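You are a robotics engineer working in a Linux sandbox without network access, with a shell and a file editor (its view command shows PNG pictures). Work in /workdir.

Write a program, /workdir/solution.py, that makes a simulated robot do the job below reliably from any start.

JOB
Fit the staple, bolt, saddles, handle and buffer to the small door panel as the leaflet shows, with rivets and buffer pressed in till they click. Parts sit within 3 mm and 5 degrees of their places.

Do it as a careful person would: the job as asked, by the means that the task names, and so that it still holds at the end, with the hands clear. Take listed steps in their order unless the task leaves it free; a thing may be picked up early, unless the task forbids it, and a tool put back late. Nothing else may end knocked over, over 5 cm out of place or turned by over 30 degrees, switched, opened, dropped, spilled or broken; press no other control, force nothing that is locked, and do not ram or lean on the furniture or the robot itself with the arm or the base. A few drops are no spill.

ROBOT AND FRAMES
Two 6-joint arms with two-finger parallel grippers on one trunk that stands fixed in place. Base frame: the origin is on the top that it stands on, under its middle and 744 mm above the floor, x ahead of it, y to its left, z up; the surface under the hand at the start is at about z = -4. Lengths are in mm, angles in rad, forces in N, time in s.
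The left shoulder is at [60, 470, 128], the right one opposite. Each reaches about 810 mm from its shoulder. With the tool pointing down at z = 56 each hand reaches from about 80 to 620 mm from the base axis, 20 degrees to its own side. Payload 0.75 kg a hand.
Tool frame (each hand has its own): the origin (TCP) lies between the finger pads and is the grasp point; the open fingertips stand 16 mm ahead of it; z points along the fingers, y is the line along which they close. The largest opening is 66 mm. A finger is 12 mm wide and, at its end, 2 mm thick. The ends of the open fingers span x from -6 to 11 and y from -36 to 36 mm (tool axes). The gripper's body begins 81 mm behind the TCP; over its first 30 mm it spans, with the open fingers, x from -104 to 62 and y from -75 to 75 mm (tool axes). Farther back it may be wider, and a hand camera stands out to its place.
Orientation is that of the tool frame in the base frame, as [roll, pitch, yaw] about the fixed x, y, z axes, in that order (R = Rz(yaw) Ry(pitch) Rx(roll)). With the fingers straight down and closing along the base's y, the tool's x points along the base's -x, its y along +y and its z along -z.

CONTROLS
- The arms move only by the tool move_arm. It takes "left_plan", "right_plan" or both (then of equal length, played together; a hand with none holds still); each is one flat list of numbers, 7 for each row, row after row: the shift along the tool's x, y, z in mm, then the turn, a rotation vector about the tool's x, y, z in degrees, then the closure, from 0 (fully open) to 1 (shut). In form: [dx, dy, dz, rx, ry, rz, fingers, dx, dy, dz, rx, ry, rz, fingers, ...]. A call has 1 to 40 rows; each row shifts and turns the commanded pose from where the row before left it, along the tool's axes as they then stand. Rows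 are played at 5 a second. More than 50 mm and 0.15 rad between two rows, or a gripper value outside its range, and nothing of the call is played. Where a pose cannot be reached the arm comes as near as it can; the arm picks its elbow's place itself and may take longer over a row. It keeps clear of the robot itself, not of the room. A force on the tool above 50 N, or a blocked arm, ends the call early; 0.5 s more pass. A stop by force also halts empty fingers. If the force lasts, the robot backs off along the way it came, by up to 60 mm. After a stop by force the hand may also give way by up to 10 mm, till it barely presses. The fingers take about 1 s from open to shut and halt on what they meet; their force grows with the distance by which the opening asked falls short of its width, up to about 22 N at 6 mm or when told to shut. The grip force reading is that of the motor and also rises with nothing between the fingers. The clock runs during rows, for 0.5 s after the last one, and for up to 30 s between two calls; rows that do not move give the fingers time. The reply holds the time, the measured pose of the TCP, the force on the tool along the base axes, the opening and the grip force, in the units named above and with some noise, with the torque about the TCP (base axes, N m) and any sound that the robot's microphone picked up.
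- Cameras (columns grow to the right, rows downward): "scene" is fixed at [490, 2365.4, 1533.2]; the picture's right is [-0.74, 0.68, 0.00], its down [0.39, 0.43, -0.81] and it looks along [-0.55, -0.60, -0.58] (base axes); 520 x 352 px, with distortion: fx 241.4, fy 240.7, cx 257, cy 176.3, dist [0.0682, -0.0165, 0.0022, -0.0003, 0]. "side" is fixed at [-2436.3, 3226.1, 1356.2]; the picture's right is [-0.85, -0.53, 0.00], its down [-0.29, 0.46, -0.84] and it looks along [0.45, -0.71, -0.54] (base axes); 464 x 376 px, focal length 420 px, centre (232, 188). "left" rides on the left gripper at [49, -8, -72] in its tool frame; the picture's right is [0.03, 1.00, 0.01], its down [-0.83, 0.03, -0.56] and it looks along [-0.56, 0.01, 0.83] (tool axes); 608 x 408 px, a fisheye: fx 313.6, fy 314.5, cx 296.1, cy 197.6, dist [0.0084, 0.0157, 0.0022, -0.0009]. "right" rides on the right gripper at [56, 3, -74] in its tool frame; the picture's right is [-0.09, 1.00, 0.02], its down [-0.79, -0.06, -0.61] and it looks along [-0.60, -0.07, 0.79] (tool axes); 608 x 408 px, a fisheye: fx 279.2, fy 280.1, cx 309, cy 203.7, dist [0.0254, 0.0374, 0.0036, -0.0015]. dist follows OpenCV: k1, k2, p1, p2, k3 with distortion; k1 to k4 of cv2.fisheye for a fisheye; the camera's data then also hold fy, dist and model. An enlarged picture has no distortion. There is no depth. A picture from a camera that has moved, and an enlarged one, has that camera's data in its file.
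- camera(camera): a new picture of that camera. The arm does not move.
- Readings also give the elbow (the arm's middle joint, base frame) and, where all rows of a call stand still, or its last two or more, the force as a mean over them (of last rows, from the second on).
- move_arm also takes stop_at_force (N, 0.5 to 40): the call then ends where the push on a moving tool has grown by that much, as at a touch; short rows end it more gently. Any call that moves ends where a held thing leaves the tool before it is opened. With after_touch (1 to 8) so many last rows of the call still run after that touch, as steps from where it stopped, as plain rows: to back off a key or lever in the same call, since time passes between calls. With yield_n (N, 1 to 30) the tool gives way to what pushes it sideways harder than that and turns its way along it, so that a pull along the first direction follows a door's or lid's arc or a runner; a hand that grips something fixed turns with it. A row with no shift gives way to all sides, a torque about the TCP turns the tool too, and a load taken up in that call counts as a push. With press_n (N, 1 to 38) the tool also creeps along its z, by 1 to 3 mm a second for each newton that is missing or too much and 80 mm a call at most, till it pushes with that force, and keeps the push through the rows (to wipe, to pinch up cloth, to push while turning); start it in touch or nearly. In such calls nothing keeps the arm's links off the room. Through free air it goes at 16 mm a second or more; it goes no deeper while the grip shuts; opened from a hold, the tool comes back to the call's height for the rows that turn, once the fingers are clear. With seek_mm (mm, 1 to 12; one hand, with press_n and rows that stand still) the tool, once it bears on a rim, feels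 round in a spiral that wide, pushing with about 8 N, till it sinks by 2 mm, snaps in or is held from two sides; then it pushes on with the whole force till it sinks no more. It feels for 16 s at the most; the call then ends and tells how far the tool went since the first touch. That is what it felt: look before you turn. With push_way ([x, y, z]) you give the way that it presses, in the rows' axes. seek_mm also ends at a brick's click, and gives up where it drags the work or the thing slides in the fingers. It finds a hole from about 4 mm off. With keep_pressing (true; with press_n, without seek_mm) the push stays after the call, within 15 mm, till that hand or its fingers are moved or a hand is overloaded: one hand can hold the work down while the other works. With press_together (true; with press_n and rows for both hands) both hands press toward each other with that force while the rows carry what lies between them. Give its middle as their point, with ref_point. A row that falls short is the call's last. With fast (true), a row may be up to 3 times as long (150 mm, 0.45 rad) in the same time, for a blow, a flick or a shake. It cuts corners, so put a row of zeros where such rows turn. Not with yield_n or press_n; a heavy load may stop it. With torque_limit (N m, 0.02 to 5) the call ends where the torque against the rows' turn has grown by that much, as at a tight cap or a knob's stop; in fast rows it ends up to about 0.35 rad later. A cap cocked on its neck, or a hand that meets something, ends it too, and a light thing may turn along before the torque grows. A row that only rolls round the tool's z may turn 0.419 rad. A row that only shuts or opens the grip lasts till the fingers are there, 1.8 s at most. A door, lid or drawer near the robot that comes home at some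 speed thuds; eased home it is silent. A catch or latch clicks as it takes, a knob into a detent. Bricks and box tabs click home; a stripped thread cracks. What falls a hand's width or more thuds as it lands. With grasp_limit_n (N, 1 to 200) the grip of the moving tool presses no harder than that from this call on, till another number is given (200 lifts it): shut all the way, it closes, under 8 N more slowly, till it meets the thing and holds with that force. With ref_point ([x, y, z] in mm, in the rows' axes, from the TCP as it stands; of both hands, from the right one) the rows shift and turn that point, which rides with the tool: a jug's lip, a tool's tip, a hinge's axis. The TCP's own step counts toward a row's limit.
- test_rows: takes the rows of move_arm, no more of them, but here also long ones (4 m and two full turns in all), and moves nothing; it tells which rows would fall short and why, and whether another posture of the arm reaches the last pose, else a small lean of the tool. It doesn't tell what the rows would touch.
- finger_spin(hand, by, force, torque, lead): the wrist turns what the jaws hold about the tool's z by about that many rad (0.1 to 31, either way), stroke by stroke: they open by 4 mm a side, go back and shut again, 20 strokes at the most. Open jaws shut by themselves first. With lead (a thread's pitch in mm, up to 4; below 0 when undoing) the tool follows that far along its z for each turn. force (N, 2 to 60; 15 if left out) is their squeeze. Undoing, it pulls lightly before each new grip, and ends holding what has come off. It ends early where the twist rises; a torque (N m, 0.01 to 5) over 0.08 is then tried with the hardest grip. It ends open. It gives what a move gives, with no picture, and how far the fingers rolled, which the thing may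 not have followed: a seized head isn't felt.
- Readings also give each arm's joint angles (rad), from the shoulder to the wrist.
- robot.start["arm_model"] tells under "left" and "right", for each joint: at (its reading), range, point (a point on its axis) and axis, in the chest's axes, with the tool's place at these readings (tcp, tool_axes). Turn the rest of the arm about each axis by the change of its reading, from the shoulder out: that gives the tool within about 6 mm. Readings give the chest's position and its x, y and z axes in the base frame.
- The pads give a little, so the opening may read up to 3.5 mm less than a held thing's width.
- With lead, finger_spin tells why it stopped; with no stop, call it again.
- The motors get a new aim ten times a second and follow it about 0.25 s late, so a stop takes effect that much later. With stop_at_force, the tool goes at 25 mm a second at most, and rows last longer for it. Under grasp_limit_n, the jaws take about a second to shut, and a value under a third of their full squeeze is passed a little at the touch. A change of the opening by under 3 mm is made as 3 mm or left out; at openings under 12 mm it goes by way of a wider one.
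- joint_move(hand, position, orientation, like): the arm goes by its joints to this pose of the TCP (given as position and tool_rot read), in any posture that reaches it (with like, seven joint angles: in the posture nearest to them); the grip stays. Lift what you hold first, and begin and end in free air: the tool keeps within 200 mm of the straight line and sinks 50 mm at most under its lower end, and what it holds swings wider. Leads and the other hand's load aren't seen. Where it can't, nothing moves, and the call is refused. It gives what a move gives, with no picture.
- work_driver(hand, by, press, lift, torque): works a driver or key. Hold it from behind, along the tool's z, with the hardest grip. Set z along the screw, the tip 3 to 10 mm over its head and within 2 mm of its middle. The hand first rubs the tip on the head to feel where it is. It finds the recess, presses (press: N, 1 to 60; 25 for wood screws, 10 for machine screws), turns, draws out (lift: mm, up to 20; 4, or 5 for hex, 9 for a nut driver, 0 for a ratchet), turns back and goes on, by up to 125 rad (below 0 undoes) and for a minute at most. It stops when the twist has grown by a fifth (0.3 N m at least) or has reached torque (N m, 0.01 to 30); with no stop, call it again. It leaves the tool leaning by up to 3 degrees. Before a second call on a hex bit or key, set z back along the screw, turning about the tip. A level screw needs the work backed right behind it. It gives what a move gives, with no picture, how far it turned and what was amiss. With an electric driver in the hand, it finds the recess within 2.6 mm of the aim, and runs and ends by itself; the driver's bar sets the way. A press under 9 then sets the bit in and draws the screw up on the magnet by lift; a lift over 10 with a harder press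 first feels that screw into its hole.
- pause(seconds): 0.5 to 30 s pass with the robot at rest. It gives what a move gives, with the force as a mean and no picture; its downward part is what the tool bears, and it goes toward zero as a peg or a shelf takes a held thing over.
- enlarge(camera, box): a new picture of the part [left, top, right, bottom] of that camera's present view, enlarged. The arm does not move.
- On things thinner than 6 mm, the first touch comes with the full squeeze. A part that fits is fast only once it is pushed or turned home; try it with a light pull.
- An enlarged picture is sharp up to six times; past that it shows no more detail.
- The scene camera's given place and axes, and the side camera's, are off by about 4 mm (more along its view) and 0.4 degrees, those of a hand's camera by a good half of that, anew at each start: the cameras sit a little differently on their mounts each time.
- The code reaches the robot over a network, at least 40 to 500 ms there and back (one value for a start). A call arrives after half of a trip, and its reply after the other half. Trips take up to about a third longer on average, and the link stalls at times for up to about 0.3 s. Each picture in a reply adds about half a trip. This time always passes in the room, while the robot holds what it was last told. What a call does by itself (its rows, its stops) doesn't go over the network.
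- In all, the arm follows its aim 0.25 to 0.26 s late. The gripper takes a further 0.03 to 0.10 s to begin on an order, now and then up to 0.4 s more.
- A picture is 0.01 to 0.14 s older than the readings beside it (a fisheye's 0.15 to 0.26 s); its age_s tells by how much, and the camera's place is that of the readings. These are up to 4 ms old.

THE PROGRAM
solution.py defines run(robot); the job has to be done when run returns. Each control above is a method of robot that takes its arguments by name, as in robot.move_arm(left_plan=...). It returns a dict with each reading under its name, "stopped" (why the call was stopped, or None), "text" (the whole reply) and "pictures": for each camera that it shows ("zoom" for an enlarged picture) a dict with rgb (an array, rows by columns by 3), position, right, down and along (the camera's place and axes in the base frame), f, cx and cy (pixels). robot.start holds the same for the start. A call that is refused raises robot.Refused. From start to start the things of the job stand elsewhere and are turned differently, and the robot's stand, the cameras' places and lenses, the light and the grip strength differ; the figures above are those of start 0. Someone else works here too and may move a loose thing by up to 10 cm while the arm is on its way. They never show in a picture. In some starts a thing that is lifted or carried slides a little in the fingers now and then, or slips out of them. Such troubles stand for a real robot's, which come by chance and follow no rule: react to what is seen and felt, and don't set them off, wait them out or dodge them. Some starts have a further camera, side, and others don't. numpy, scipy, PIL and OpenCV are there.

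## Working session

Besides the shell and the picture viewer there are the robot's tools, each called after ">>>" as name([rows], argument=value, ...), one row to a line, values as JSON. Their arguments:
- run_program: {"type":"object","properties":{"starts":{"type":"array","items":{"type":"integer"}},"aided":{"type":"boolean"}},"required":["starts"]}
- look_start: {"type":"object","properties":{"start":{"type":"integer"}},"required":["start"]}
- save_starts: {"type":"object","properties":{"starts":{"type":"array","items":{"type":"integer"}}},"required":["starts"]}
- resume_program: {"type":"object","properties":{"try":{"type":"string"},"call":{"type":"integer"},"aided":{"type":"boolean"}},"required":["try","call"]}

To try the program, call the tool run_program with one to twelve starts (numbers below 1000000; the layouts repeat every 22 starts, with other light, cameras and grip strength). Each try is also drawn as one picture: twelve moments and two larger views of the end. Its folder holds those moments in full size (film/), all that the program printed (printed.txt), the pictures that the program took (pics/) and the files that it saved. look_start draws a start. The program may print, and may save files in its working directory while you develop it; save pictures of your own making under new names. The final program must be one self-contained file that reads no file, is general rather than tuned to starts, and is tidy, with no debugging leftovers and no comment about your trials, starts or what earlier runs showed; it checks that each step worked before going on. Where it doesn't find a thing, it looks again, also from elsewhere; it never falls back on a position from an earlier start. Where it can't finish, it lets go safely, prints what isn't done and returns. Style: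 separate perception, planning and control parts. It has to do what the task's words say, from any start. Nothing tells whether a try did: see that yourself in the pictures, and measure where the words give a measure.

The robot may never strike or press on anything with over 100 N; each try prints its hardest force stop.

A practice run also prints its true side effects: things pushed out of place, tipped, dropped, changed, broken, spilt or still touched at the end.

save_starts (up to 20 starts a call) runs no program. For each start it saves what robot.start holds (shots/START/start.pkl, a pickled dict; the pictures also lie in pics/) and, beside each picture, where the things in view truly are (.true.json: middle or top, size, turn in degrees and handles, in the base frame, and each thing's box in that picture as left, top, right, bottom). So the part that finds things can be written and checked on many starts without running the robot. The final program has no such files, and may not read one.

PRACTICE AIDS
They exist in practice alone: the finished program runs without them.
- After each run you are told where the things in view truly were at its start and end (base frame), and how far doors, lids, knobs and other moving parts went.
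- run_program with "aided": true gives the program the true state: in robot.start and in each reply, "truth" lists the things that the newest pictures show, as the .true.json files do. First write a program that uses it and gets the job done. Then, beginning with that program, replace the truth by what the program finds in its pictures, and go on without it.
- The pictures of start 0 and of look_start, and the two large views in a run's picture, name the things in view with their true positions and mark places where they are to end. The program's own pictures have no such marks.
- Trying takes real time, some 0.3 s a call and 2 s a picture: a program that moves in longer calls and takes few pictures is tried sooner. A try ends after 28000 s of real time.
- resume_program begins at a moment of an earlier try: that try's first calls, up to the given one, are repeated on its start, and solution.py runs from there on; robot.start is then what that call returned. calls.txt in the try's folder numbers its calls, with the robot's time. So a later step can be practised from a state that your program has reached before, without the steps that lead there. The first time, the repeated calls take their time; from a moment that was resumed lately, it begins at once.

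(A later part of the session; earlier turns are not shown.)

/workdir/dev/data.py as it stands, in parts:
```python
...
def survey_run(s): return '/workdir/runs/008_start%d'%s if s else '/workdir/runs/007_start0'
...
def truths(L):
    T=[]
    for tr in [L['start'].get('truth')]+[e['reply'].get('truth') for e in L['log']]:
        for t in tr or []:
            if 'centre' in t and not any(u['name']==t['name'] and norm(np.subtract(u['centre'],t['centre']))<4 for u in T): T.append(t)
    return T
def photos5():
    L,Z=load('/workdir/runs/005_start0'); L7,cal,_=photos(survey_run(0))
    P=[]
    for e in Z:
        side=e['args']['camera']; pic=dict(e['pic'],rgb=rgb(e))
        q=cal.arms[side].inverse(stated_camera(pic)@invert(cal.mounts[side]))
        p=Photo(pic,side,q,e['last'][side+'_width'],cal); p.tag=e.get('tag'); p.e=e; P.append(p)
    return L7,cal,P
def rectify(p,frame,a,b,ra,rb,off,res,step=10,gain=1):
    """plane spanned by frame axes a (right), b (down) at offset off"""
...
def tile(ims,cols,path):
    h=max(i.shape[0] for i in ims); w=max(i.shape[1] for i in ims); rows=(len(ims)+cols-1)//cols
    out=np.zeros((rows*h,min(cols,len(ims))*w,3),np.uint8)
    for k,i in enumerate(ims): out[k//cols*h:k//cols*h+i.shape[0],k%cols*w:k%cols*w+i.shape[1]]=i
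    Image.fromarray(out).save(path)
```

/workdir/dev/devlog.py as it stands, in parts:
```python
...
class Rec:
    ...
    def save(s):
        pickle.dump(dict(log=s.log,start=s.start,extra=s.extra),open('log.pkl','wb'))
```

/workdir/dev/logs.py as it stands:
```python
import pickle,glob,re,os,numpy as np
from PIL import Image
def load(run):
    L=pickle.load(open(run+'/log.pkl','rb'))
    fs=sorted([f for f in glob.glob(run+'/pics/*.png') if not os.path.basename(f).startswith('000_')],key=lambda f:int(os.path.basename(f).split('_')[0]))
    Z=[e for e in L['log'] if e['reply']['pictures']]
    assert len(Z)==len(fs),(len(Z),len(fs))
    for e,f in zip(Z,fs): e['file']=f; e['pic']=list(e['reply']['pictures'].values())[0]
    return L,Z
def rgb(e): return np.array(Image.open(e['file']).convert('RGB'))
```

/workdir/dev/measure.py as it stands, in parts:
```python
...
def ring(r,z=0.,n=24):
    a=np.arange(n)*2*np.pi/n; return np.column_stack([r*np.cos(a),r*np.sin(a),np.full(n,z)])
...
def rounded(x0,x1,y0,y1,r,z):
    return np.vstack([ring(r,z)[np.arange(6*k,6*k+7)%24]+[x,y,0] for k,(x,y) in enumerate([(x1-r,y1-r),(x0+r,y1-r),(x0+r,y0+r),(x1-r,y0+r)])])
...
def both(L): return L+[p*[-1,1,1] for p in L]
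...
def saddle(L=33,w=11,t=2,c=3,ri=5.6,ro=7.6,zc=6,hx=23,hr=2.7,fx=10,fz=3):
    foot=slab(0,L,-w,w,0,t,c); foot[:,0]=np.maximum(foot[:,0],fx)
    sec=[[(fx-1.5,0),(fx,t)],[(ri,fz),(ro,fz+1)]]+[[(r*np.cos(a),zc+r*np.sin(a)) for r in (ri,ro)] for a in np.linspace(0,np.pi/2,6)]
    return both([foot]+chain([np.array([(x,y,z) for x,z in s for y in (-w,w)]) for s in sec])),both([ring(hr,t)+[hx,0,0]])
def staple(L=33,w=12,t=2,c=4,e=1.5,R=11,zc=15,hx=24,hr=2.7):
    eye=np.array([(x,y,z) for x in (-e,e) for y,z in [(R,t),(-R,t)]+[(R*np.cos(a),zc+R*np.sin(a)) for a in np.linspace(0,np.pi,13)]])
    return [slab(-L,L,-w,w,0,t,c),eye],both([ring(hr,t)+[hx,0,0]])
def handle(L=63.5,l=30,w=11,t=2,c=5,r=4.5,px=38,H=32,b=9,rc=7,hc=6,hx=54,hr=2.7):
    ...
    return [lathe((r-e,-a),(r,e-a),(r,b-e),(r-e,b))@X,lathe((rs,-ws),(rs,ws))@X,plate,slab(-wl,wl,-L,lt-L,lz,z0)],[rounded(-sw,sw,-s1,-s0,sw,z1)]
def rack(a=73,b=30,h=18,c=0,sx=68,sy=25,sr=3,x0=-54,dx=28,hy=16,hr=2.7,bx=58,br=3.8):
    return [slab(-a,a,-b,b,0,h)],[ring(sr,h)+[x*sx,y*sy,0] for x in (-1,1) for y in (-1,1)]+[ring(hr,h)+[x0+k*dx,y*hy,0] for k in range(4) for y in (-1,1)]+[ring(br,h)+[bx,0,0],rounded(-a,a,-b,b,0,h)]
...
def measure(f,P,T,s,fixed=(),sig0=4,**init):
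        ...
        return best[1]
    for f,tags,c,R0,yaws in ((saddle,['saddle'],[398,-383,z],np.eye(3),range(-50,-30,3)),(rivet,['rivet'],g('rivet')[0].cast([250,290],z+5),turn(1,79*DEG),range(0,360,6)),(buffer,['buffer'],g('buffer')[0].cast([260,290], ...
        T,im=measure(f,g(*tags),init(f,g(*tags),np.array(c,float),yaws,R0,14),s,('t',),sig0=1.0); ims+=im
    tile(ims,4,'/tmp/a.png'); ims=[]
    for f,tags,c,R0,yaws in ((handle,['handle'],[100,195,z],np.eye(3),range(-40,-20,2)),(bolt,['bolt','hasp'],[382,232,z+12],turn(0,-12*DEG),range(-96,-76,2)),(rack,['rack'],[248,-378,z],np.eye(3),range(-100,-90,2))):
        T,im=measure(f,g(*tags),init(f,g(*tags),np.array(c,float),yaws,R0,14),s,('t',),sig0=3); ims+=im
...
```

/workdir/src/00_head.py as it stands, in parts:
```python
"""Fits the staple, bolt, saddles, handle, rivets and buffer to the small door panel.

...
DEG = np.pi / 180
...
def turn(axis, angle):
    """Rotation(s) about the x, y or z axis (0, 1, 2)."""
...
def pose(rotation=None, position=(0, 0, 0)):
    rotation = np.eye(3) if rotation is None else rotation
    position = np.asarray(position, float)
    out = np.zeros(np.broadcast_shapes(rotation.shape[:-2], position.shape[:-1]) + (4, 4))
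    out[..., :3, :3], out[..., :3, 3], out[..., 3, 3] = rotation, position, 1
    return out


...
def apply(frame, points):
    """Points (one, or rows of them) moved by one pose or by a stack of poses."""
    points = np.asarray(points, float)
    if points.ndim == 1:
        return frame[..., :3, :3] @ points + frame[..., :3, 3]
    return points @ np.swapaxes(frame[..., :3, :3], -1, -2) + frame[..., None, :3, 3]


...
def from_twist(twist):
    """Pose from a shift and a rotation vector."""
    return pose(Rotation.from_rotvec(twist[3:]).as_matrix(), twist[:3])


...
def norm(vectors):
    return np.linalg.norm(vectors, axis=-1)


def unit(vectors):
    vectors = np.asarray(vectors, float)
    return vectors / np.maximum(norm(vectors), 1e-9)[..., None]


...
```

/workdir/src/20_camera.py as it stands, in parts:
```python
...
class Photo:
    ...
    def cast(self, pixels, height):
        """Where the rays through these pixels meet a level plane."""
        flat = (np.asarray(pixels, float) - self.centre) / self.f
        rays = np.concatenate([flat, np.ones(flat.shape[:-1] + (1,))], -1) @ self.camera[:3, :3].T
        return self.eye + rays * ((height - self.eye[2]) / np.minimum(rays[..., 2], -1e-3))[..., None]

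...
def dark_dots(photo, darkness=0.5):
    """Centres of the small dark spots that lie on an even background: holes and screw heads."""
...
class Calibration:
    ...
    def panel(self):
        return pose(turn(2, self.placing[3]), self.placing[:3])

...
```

View /tmp/b.png

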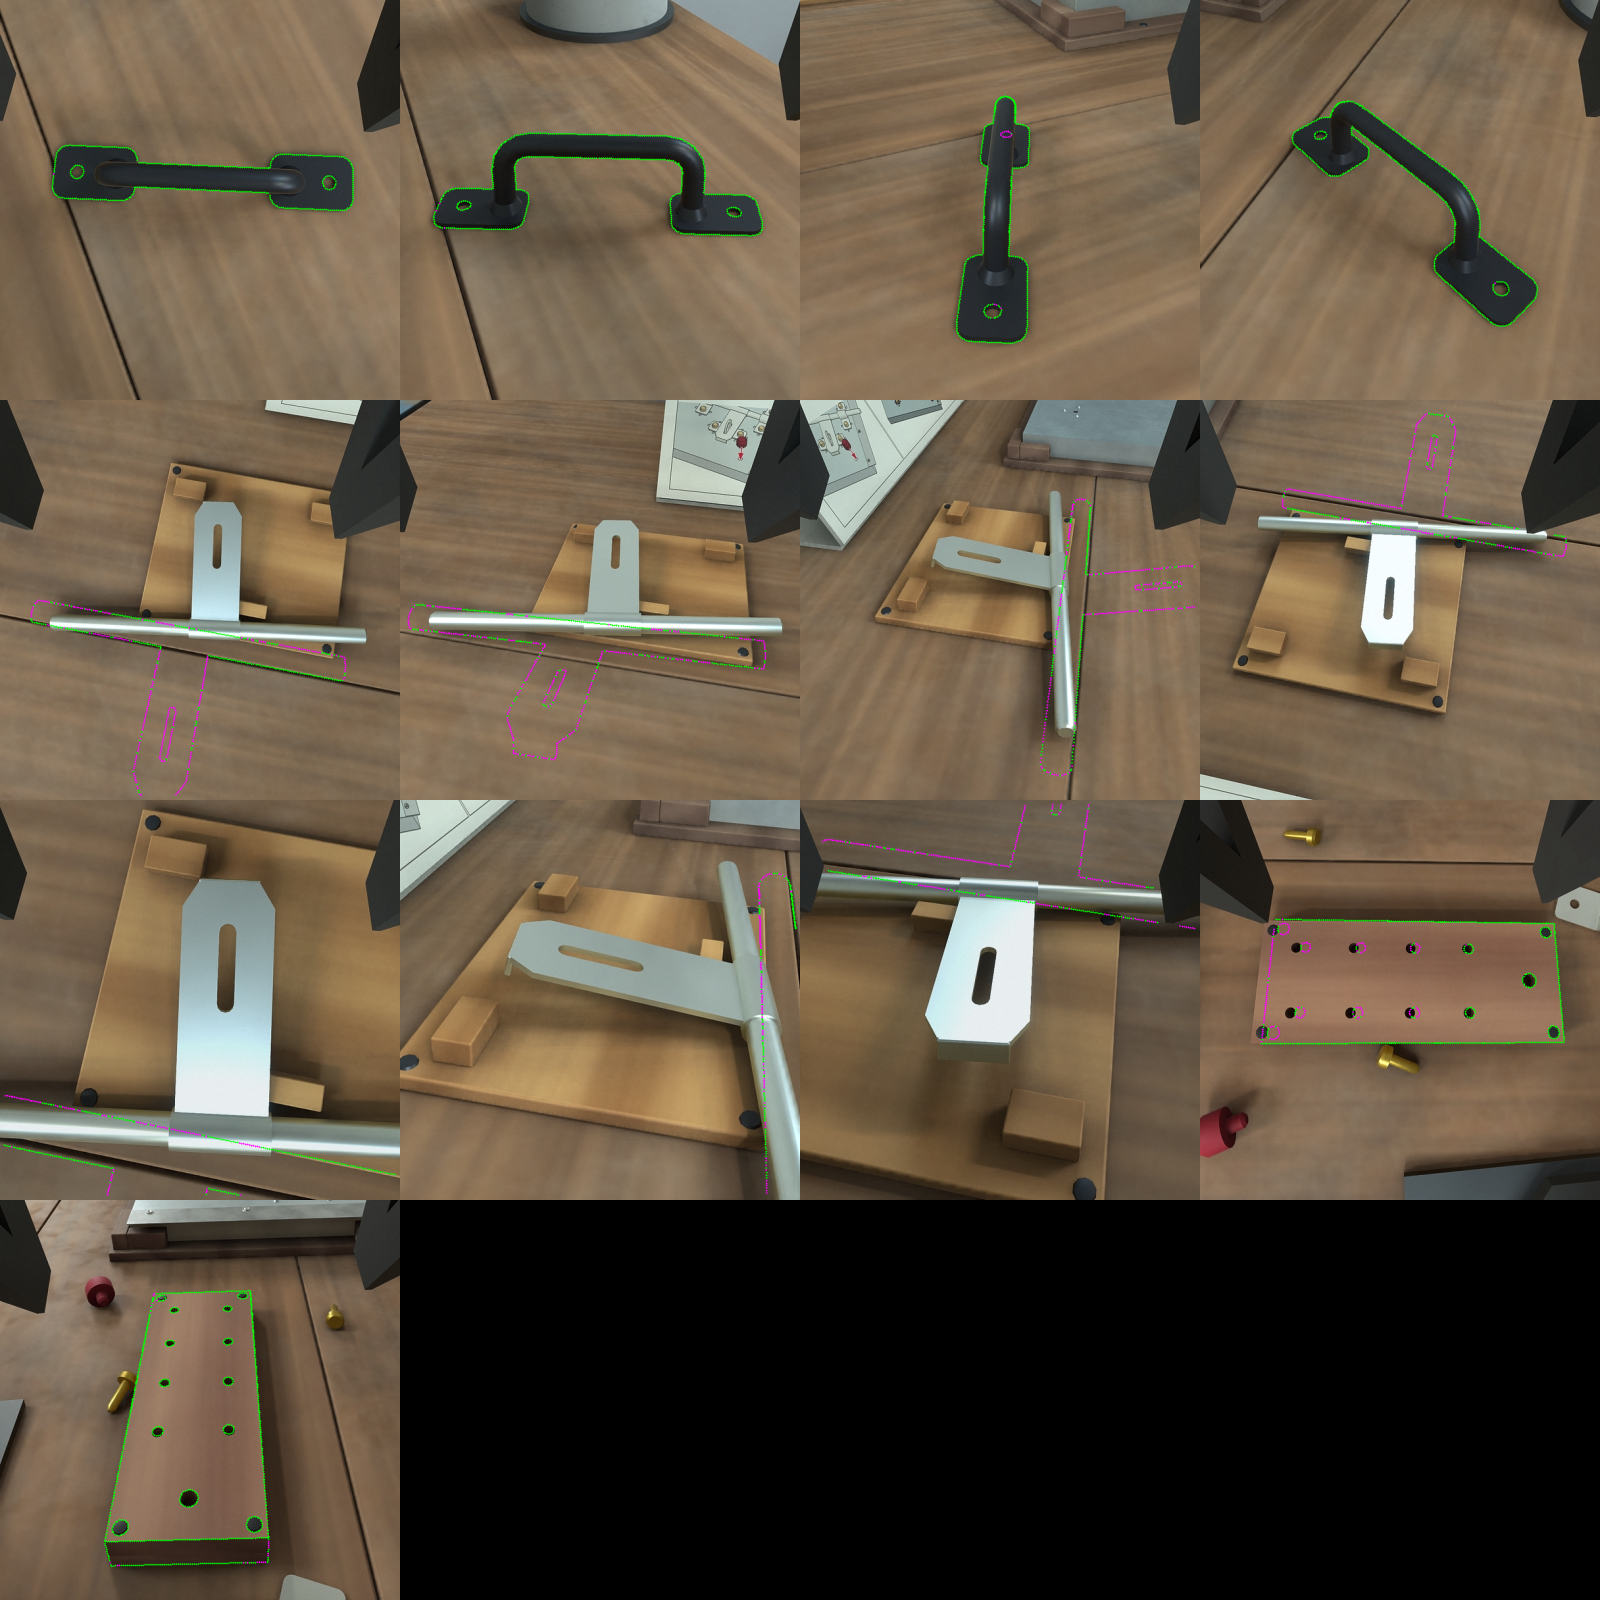

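```bash
cd /workdir && python3 - <<'E'
s=open('dev/measure.py').read()
s=s.replace("range(-96,-76,2)","range(84,104,2)")
s=s.replace("for s in sec])),both([ring(hr,t)+[hx,0,0]])","for s in sec])),both([ring(hr,t)+[hx,0,0],foot[28:]])")
s=s.replace("eye],both([ring(hr,t)+[hx,0,0]])","eye],both([ring(hr,t)+[hx,0,0]])+[rounded(-L,L,-w,w,c,t)]")
s=s.replace("s,('t',),sig0=1.0)","s,(),sig0=1.0)").replace("a=73,b=30,h=18,c=0,sx=68,sy=25,sr=3,x0=-54,dx=28,hy=16,hr=2.7,bx=58","a=78,b=30,h=18,c=0,sx=73,sy=25,sr=3,x0=-60,dx=30,hy=16,hr=2.7,bx=62").replace("[248,-378,z]","[249,-372,z]")
s=s.replace("[398,-383,z]","[393.7,-386.2,z]").replace("[24,-176,z]","[22.8,-176.6,z]").replace("R=11,zc=15","R=10,zc=16")
open('dev/measure.py','w').write(s)
E
time python3 dev/measure.py; python3 - <<'E'
import sys; sys.path.insert(0,'/workdir/dev')
from data import *
L,cal,P=photos5()
g=lambda *t:[p for p in P if p.tag in t]
F=cal.panel@np.diag([cal.scale]*3+[1])
def tri(a,b,pa,pb):
    d=[unit(p.cast(u,-50)-p.eye) for p,u in ((a,pa),(b,pb))]; M=[np.eye(3)-np.outer(x,x) for x in d]
    X=np.linalg.solve(M[0]+M[1],M[0]@a.eye+M[1]@b.eye); return X,norm(M[0]@(X-a.eye))
for a,b in (g('rack'),(g('bolt')[0],g('bolt')[2]),(g('bolt')[3],g('bolt')[2]),g('corner')[:2]):
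    print()
    for pa in dark_dots(a):
        for pb in dark_dots(b):
            X,e=tri(a,b,pa,pb); x=apply(np.linalg.inv(F),X)
            if e<.4 and -30<x[2]<1: print(x,round(e,2))
E
```

```text
[347.49 -89.98  23.74  -1.66   0.96] -4.989502552540639
saddle {'L': 32.99, 'w': 11.02, 't': 0.0, 'c': 3.11, 'ri': 5.73, 'ro': 7.65, 'zc': 4.09, 'hx': 22.96, 'hr': 2.82, 'fx': 9.2, 'fz': 0.28}
  T [ 393.74 -386.19   -2.93] [ 0.19 -0.05 57.3 ] off [ 0.1  -0.03  0.06 -0.1  -0.01 -0.11 -0.02 -0.11  0.12  0.02  0.15 -0.08] [0.01 0.79 0.01 0.78 0.01 0.71 0.01 0.76]
rivet {'R': 5.49, 'h': 3.54, 'Rt': 4.22, 'H': 4.86, 'r': 2.52, 'l': 14.97, 'rt': 1.08, 'L': 17.07}
  T [ 442.18 -436.9    -0.04] [ -0.45 -56.16  11.38] off [-0.04 -0.23  0.03 -0.27  0.25 -0.47  0.21  0.13  0.2   0.1  -0.15  0.24] [0.01 0.8  0.01 0.77 0.01 0.79 0.01 0.77]
buffer {'R': 9.0, 'h': 9.98, 'Rt': 6.98, 'H': 13.03, 'r': 3.51, 'l': 7.43, 'rt': 2.2, 'L': 8.97}
  T [ 192.31 -285.93    4.14] [-16.69  54.81  -0.21] off [-0.1  -0.01  0.02  0.04  0.08  0.1   0.04 -0.06 -0.11  0.03 -0.02 -0.02] [0.01 0.8  0.01 0.79 0.01 0.78 0.01 0.79]
staple {'L': 33.08, 'w': 12.05, 't': -0.01, 'c': 5.14, 'e': 1.55, 'R': 11.01, 'zc': 12.94, 'hx': 24.01, 'hr': 2.83}
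  T [  22.97 -176.54   -3.07] [ 0.02  0.06 57.3 ] off [-0.29 -0.25 -0.07  0.05  0.    0.13  0.46 -0.03 -0.28 -0.22  0.27  0.22] [0.01 0.81 0.01 0.81 0.02 0.74 0.01 0.78]
handle {'L': 64.05, 'l': 29.01, 'w': 11.04, 'c': 5.2, 'r': 4.41, 'px': 37.03, 'H': 30.97, 'b': 10.94, 'rc': 7.0, 'hc': 6.0, 'hx': 54.0, 'hr': 2.79}
  T [101.93 193.9   -5.  ] [-0.03 -0.07 57.3 ] off [-0.05  0.1   0.01 -0.01 -0.1   0.19 -0.11 -0.17 -0.06  0.18  0.17 -0.14] [0.02 0.8  0.03 0.8  0.03 0.77 0.03 0.8 ]
[-273.82 -280.48  -30.01    0.06    0.05   63.34]
bolt {'a': 93.72, 'b': 103.41, 'r': 5.17, 'rs': 5.2, 'ws': 14.38, 'w': 15.17, 'z0': -1.93, 'z1': -0.81, 'L': 82.05, 'ch': 9.57, 'wl': 9.17, 'lz': -0.88, 'lt': 2.5, 's0': 39.46, 's1': 67.94, 'sw': 2.76, 'e': 0.5}
  T [382.41 225.6    7.19] [-13.7   -0.45  55.64] off [ 0.03 -0.01 -0.   -0.1   0.05 -0.1   0.12  0.    0.02 -0.06 -0.06  0.06  0.03  0.18 -0.06  0.06  0.01  0.01 -0.07 -0.17  0.08] [0.15 0.62 0.08 0.74 0.14 0.61 0.19 0.63 0.06 0.67 0.07 0.63 0.08 0.63]
[-331.46    8.6   -17.28   -0.7    20.6  -169.33]
rack {'a': 77.7, 'b': 29.92, 'h': 14.97, 'c': -0.0, 'sx': 72.68, 'sy': 24.91, 'sr': 2.93, 'x0': -59.78, 'dx': 29.87, 'hy': 15.94, 'hr': 2.57, 'bx': 61.73, 'br': 3.59}
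  T [ 249.4  -373.29   -4.08] [ 0.16 -0.07 57.3 ] off [-0.07  0.   -0.02  0.07 -0.    0.02] [0.01 0.81 0.01 0.8 ]
[303.43 -77.16 -29.05  -0.17   0.05  -0.05]

[333.25 -93.1  -14.14] 0.07
[303.39 -93.06 -14.08] 0.07
[273.52 -93.03 -14.03] 0.09
[243.66 -93.01 -13.98] 0.09
[365.11 -77.23 -14.33] 0.07
[333.28 -61.25 -14.26] 0.08
[303.39 -61.2  -14.21] 0.08
[273.53 -61.17 -14.17] 0.1
[243.7  -61.14 -14.11] 0.11
[376.2  -52.23 -14.41] 0.11
[230.77 -52.01 -14.14] 0.23

[-258.9    10.38  -24.17] 0.23
[-377.82  108.37  -23.83] 0.32

[-377.73  108.64  -23.86] 0.12

real	0m21.963s
user	0m37.478s
sys	0m1.375s
```

View /tmp/b.png

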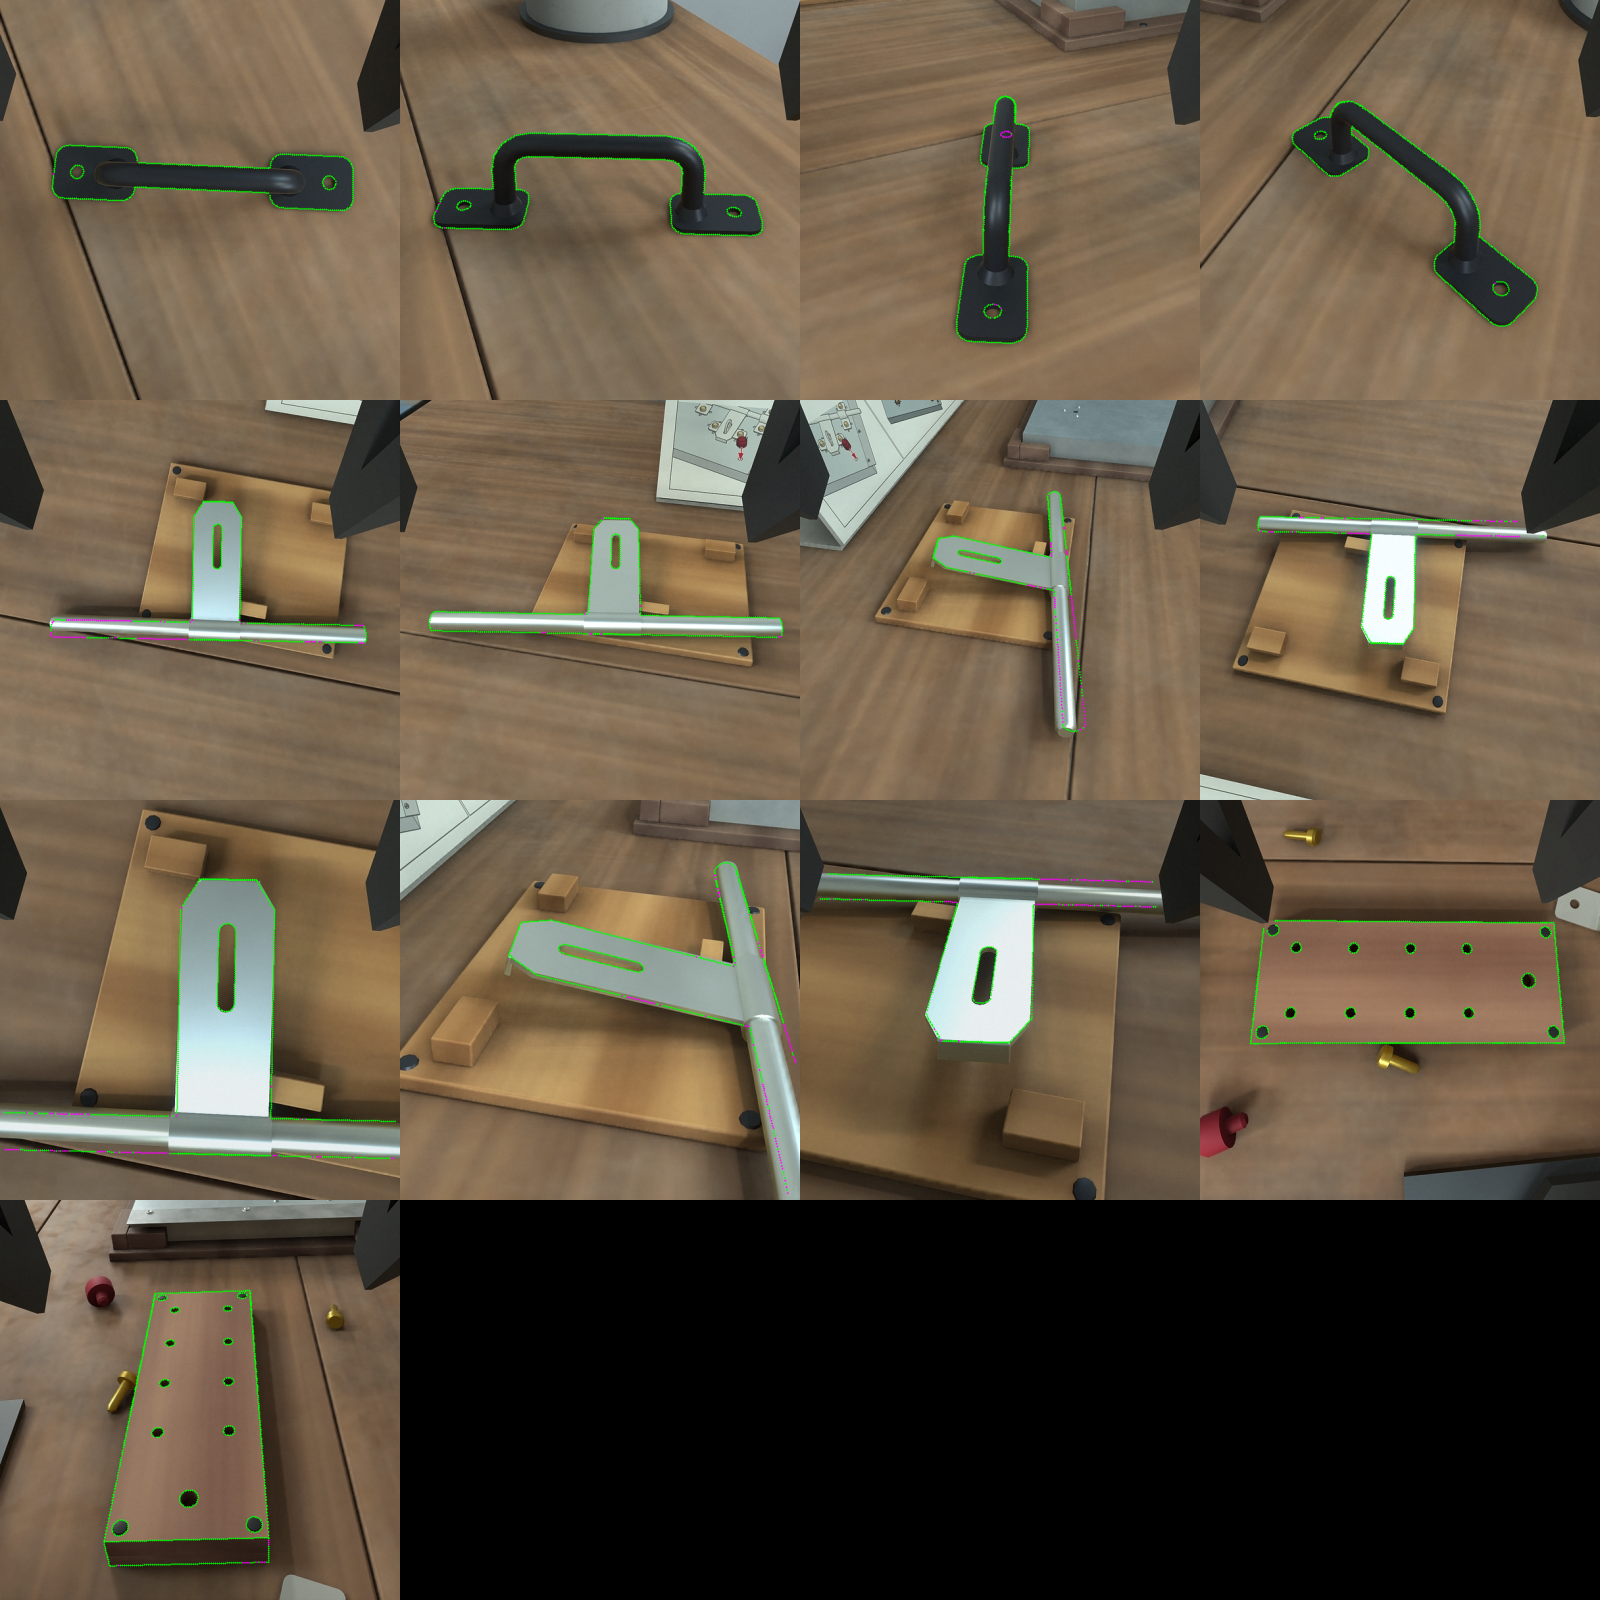

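```bash
cd /workdir && cat > /tmp/m2.py <<'E'
import sys; sys.path.insert(0,'/workdir/dev')
from measure import *
L,cal,P=photos5(); s=cal.scale
g=lambda *t:[p for p in P if p.tag in t]
T0=cal.panel@from_twist(np.array([-331.46,8.6,-17.28,-0.7,20.6,-169.33])*[s,s,s,DEG,DEG,DEG])
for ry in (-2,2):
  T,im=measure(bolt,g('bolt','hasp'),T0@pose(turn(1,ry*DEG),[0,0,-1.5]),s,('z0','lz','lt'),sig0=1.5,a=95,b=105,z0=-2,z1=1,L=82,s0=39,s1=68,lz=-6)
  T,im=measure(bolt,g('bolt','hasp'),T,s,('z0','lz','lt'),sig0=.8,a=95,b=105,z0=-2,z1=1,L=81,s0=39,s1=67,lz=-6)
  np.save('/tmp/T%d.npy'%ry,T)
  tile(im,4,'/tmp/b%d.png'%ry)
E
python3 /tmp/m2.py
```

```text
bolt {'a': 94.23, 'b': 104.68, 'r': 4.96, 'rs': 6.19, 'ws': 16.01, 'w': 15.07, 'z1': 0.74, 'L': 80.81, 'ch': 10.09, 'wl': 9.63, 's0': 38.23, 's1': 66.66, 'sw': 2.75, 'e': 0.63}
  T [383.69 226.31   6.61] [-12.63   0.97  55.88] off [-0.1   0.06  0.01 -0.29  0.08 -0.29  0.32 -0.03  0.06  0.23 -0.07 -0.09 -0.21  0.29  0.08  0.08 -0.18  0.22 -0.05 -0.14  0.02] [0.04 0.74 0.05 0.8  0.08 0.76 0.09 0.74 0.02 0.77 0.04 0.77 0.05 0.74]
bolt {'a': 94.22, 'b': 104.66, 'r': 4.96, 'rs': 6.19, 'ws': 16.01, 'w': 15.07, 'z1': 0.74, 'L': 80.81, 'ch': 10.02, 'wl': 9.63, 's0': 38.23, 's1': 66.66, 'sw': 2.75, 'e': 0.61}
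  T [383.69 226.31   6.61] [-12.63   0.97  55.88] off [-0.1   0.06  0.01 -0.29  0.08 -0.29  0.32 -0.03  0.06  0.23 -0.07 -0.1  -0.21  0.29  0.08  0.08 -0.18  0.21 -0.05 -0.14  0.02] [0.04 0.74 0.05 0.8  0.08 0.76 0.09 0.74 0.02 0.77 0.04 0.77 0.05 0.75]
bolt {'a': 94.22, 'b': 104.67, 'r': 4.96, 'rs': 6.19, 'ws': 16.01, 'w': 15.07, 'z1': 0.74, 'L': 80.81, 'ch': 10.09, 'wl': 9.64, 's0': 38.23, 's1': 66.66, 'sw': 2.75, 'e': 0.62}
  T [383.69 226.31   6.61] [-12.63   0.97  55.88] off [-0.1   0.06  0.01 -0.29  0.08 -0.29  0.32 -0.04  0.06  0.23 -0.07 -0.1  -0.21  0.29  0.08  0.08 -0.18  0.22 -0.05 -0.14  0.02] [0.04 0.74 0.05 0.8  0.08 0.76 0.09 0.74 0.02 0.77 0.03 0.77 0.05 0.74]
bolt {'a': 94.22, 'b': 104.66, 'r': 4.96, 'rs': 6.19, 'ws': 16.02, 'w': 15.07, 'z1': 0.75, 'L': 80.81, 'ch': 10.08, 'wl': 9.63, 's0': 38.23, 's1': 66.66, 'sw': 2.75, 'e': 0.62}
  T [383.69 226.31   6.61] [-12.62   0.97  55.88] off [-0.1   0.06  0.01 -0.29  0.08 -0.29  0.32 -0.03  0.06  0.23 -0.07 -0.09 -0.21  0.29  0.08  0.08 -0.18  0.21 -0.05 -0.14  0.02] [0.04 0.74 0.05 0.8  0.08 0.76 0.09 0.74 0.02 0.77 0.04 0.76 0.05 0.74]
```

```bash
cd /workdir && python3 - <<'E'
import sys; sys.path.insert(0,'/workdir/dev')
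from measure import *
import collections
D=collections.defaultdict(list)
for k in range(12):
    L,Z=load(survey_run(k)); s=L['extra']['placing'][4]
    seen=set()
    for t in truths(L):
        if t['name'] not in seen: D[t['name']].append(np.array(t['size'])/s); seen.add(t['name'])
    T={t['name']:t for t in truths(L)}
    if 'door leaflet' in T:
        a,b=T['small door panel'],T['door leaflet']; print(k,round(s,3),turn(2,-a['yaw']*DEG)@np.subtract(b['centre'],a['centre'])/s,b['yaw']-a['yaw'],np.array(b['size'])/s,(a['foot_top_z'][1]-b['foot_top_z'][0])/s)
for n,v in D.items(): print(n,np.mean(v,0),np.std(v,0),len(v))
L,cal,P=photos5(); s=cal.scale
g=lambda *t:[p for p in P if p.tag in t]
S=np.diag([s]*3+[1]); T=np.load('/tmp/T2.npy')@S; F=cal.panel@S
H=g('hasp'); B=g('bolt'); C=g('corner')
print([apply(np.linalg.inv(T),p.eye) for p in H])
tile([rectify(H[1],T,1,2,(-90,10),(-30,30),15,5,5),rectify(H[2],T,0,2,(-25,25),(-15,15),-81,10,5),rectify(H[1],T,1,2,(-100,-50),(-15,15),9.6,10,5),
 rectify(B[3],F,0,1,(-400,-235),(-10,130),-24,3),rectify(B[3],F,0,1,(-400,-235),(-10,130),-14,3),rectify(B[2],F,0,1,(-400,-235),(-10,130),-14,3),
 rectify(B[1],F,0,1,(-400,-235),(-10,130),-14,3),rectify(B[0],F,0,1,(-400,-235),(-10,130),-14,3),rectify(g('pips')[0],F,0,1,(10,110),(-85,-5),0,5,5),
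 rectify(C[0],F,0,1,(100,200),(-170,-90),0,5,5),rectify(C[0],F,0,1,(100,200),(-170,-90),-23,5,5),rectify(C[1],F,0,2,(100,200),(-50,30),-147,5,5)],3,'/tmp/a.png')
E
```

```text
Traceback (most recent call last):
  File "<stdin>", line 9, in <module>
KeyError: 'size'
```

View /tmp/a.png

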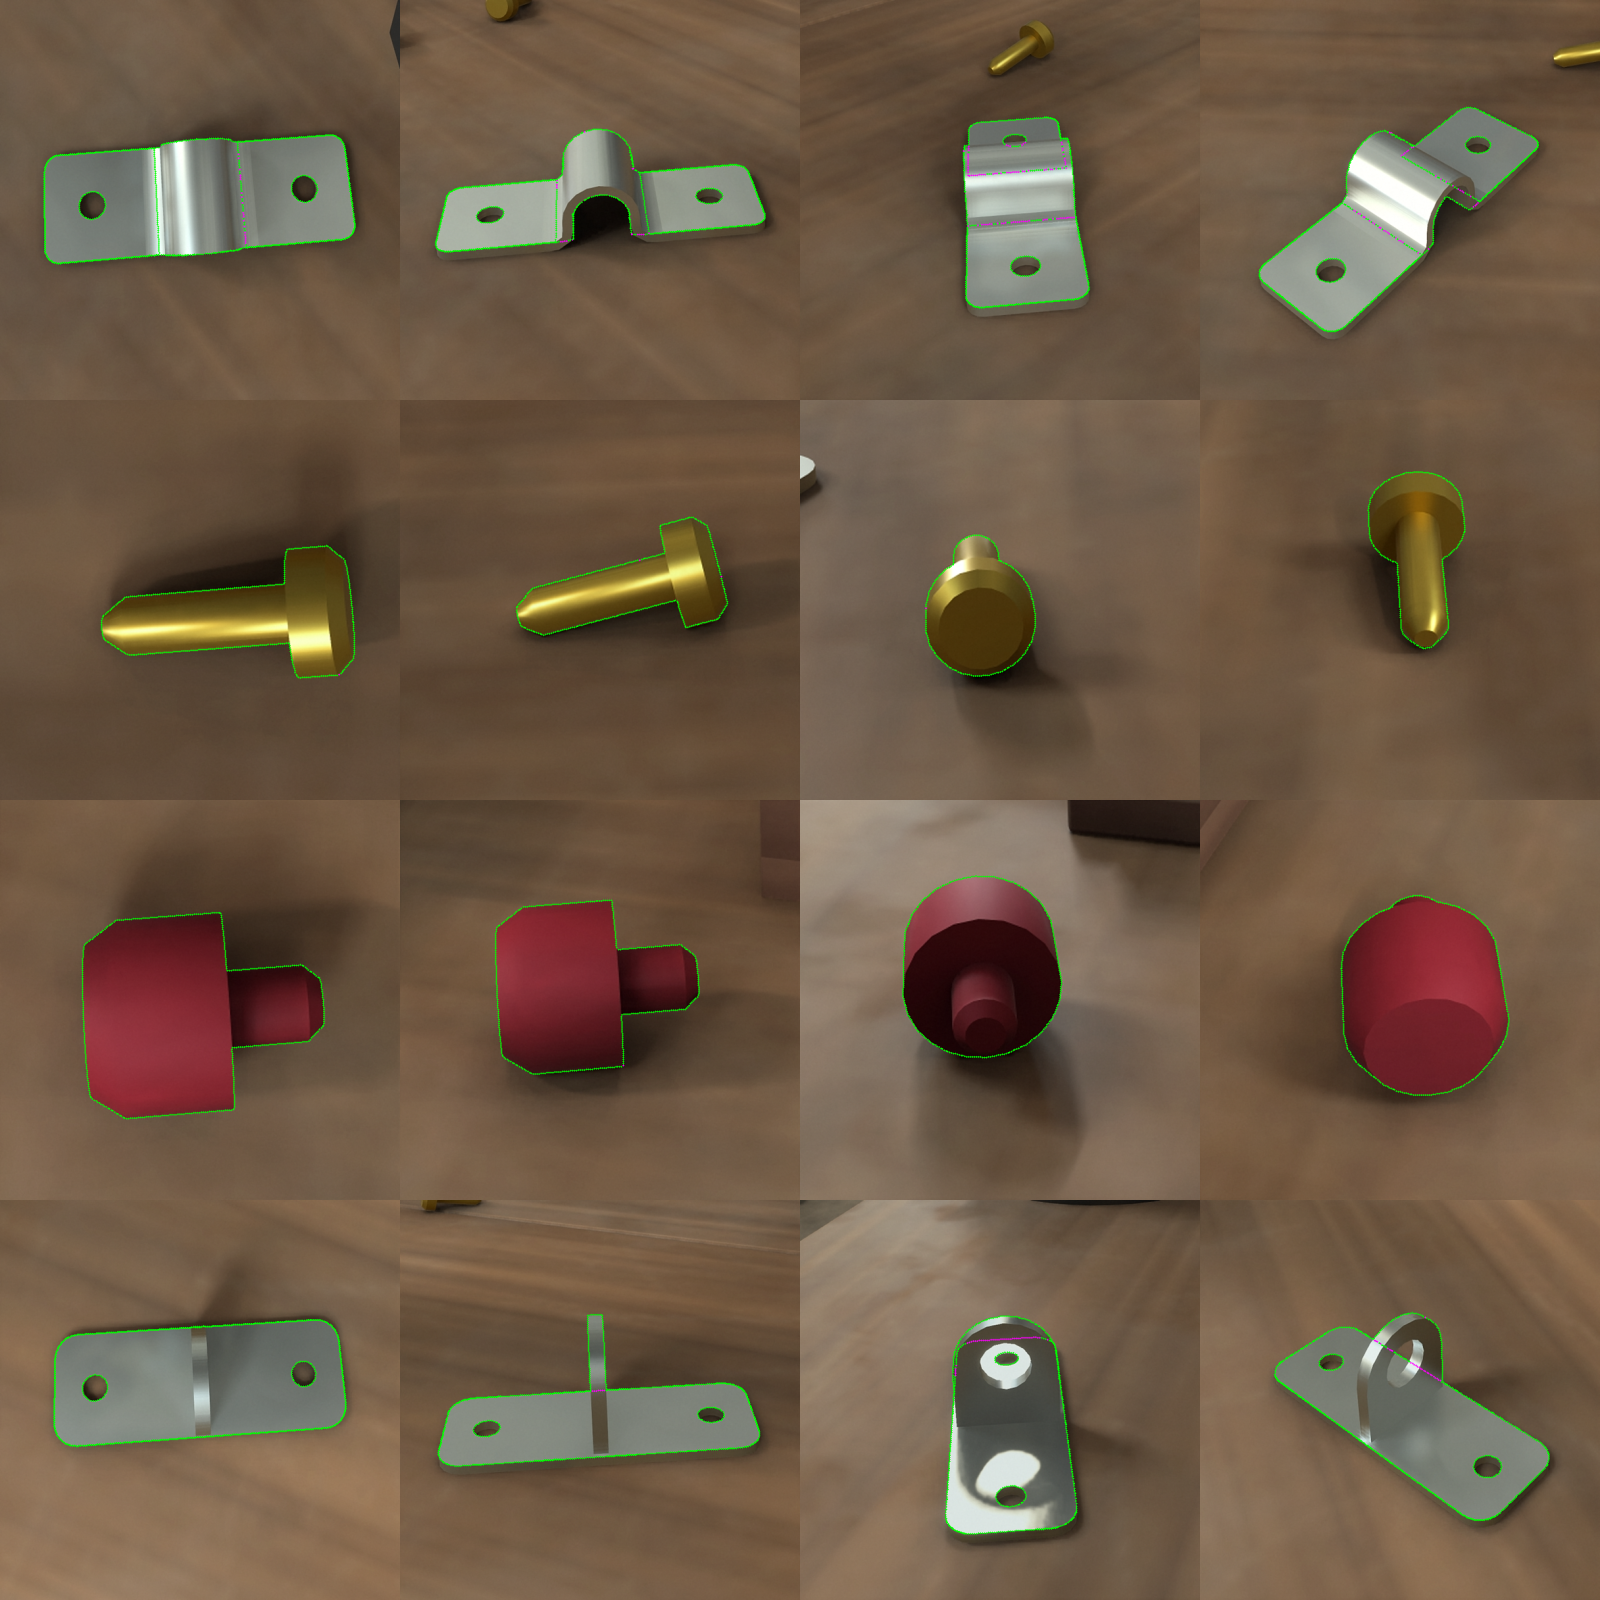

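```bash
cd /workdir && sed -i "s/if 'centre' in t and not/if 'centre' in t and 'size' in t and not/" dev/data.py && python3 - <<'E'
import sys; sys.path.insert(0,'/workdir/dev')
from measure import *
import collections
D=collections.defaultdict(list)
for k in range(12):
    L,Z=load(survey_run(k)); s=L['extra']['placing'][4]
    seen=set()
    for t in truths(L):
        if t['name'] not in seen: D[t['name']].append(np.array(t['size'])/s); seen.add(t['name'])
    T={t['name']:t for t in truths(L)}
    if 'door leaflet' in T:
        a,b=T['small door panel'],T['door leaflet']; print(k,round(s,3),turn(2,-a['yaw']*DEG)@np.subtract(b['centre'],a['centre'])/s,b['yaw']-a['yaw'],np.array(b['size'])/s,(a['foot_top_z'][1]-b['foot_top_z'][0])/s)
for n,v in D.items(): print(n,np.mean(v,0),np.std(v,0),len(v))
L,cal,P=photos5(); s=cal.scale
g=lambda *t:[p for p in P if p.tag in t]
S=np.diag([s]*3+[1]); T=np.load('/tmp/T2.npy')@S; F=cal.panel@S
H=g('hasp'); B=g('bolt'); C=g('corner')
print([apply(np.linalg.inv(T),p.eye) for p in H])
tile([rectify(H[1],T,1,2,(-90,10),(-30,30),15,5,5),rectify(H[2],T,0,2,(-25,25),(-15,15),-81,10,5),rectify(H[1],T,1,2,(-100,-50),(-15,15),9.6,10,5),
 rectify(B[3],F,0,1,(-400,-235),(-10,130),-24,3),rectify(B[3],F,0,1,(-400,-235),(-10,130),-14,3),rectify(B[2],F,0,1,(-400,-235),(-10,130),-14,3),
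 rectify(B[1],F,0,1,(-400,-235),(-10,130),-14,3),rectify(B[0],F,0,1,(-400,-235),(-10,130),-14,3),rectify(g('pips')[0],F,0,1,(10,110),(-85,-5),0,5,5),
 rectify(C[0],F,0,1,(100,200),(-170,-90),0,5,5),rectify(C[0],F,0,1,(100,200),(-170,-90),-23,5,5),rectify(C[1],F,0,2,(100,200),(-50,30),-147,5,5)],3,'/tmp/a.png')
E
```

```text
0 0.958 [-87.63 310.02 129.49] 0.0 [473.07 217.22 298.67] 31.329398350416355
1 0.979 [ 15.14 316.01 115.38] 1.0 [425.77 195.02 269.55] 31.651689036257878
2 0.94 [-35.97 309.75 130.85] 1.0 [474.47 218.08 300.  ] 31.914824216077054
3 0.929 [-56.99 315.61 129.23] 0.0 [471.67 216.45 297.22] 32.30642336901815
4 0.945 [ 14.65 330.83 126.92] 1.0 [465.37 213.65 294.03] 31.729932693142043
5 0.94 [ -3.3  332.24 125.53] 0.0 [462.77 211.7  292.56] 31.915321312360057
6 0.982 [ -6.87 270.39 116.14] -1.0 [432.99 198.67 273.04] 32.60191334657799
7 0.932 [117.5  342.36 114.79] 1.0 [429.11 196.32 270.34] 32.18313644980878
8 1.053 [ -8.8  298.01 114.95] 0.0 [425.61 195.71 268.86] 32.300955276950155
9 0.975 [ -8.85 316.27 125.18] 1.0 [458.64 210.34 289.34] 32.83327865973405
10 0.978 [-43.56 299.66 110.43] -5.0 [413.1  189.17 260.74] 32.72071094989841
11 0.96 [-24.86 326.21 126.02] 0.0 [461.38 211.42 291.62] 32.28601857404836
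wide-footed staple [66.03 23.94 25.84] [0.35 0.39 0.33] 12
heavy hasp bolt [199.9   87.12  12.54] [0.42 0.3  0.25] 12
bolt saddle [22.13 66.03 13.83] [0.35 0.35 0.33] 12
pull handle [ 22.13 127.83  36.9 ] [0.35 0.33 0.3 ] 12
brass rivet [11.06 11.06 21.61] [0.34 0.34 0.28] 12
rubber buffer [18.15 18.15 22.13] [0.24 0.24 0.35] 12
small door panel [312.87 199.9   23.94] [0.59 0.42 0.39] 12
door leaflet [449.5  206.15 283.83] [21.35  9.91 13.51] 12
hinge carton [89.62 50.69 17.5 ] [4.16 2.29 1.28] 12
[array([ -5.82, -88.98, 169.61]), array([169.  , -65.1 , 118.48]), array([  13.79, -185.58,  108.05])]
```

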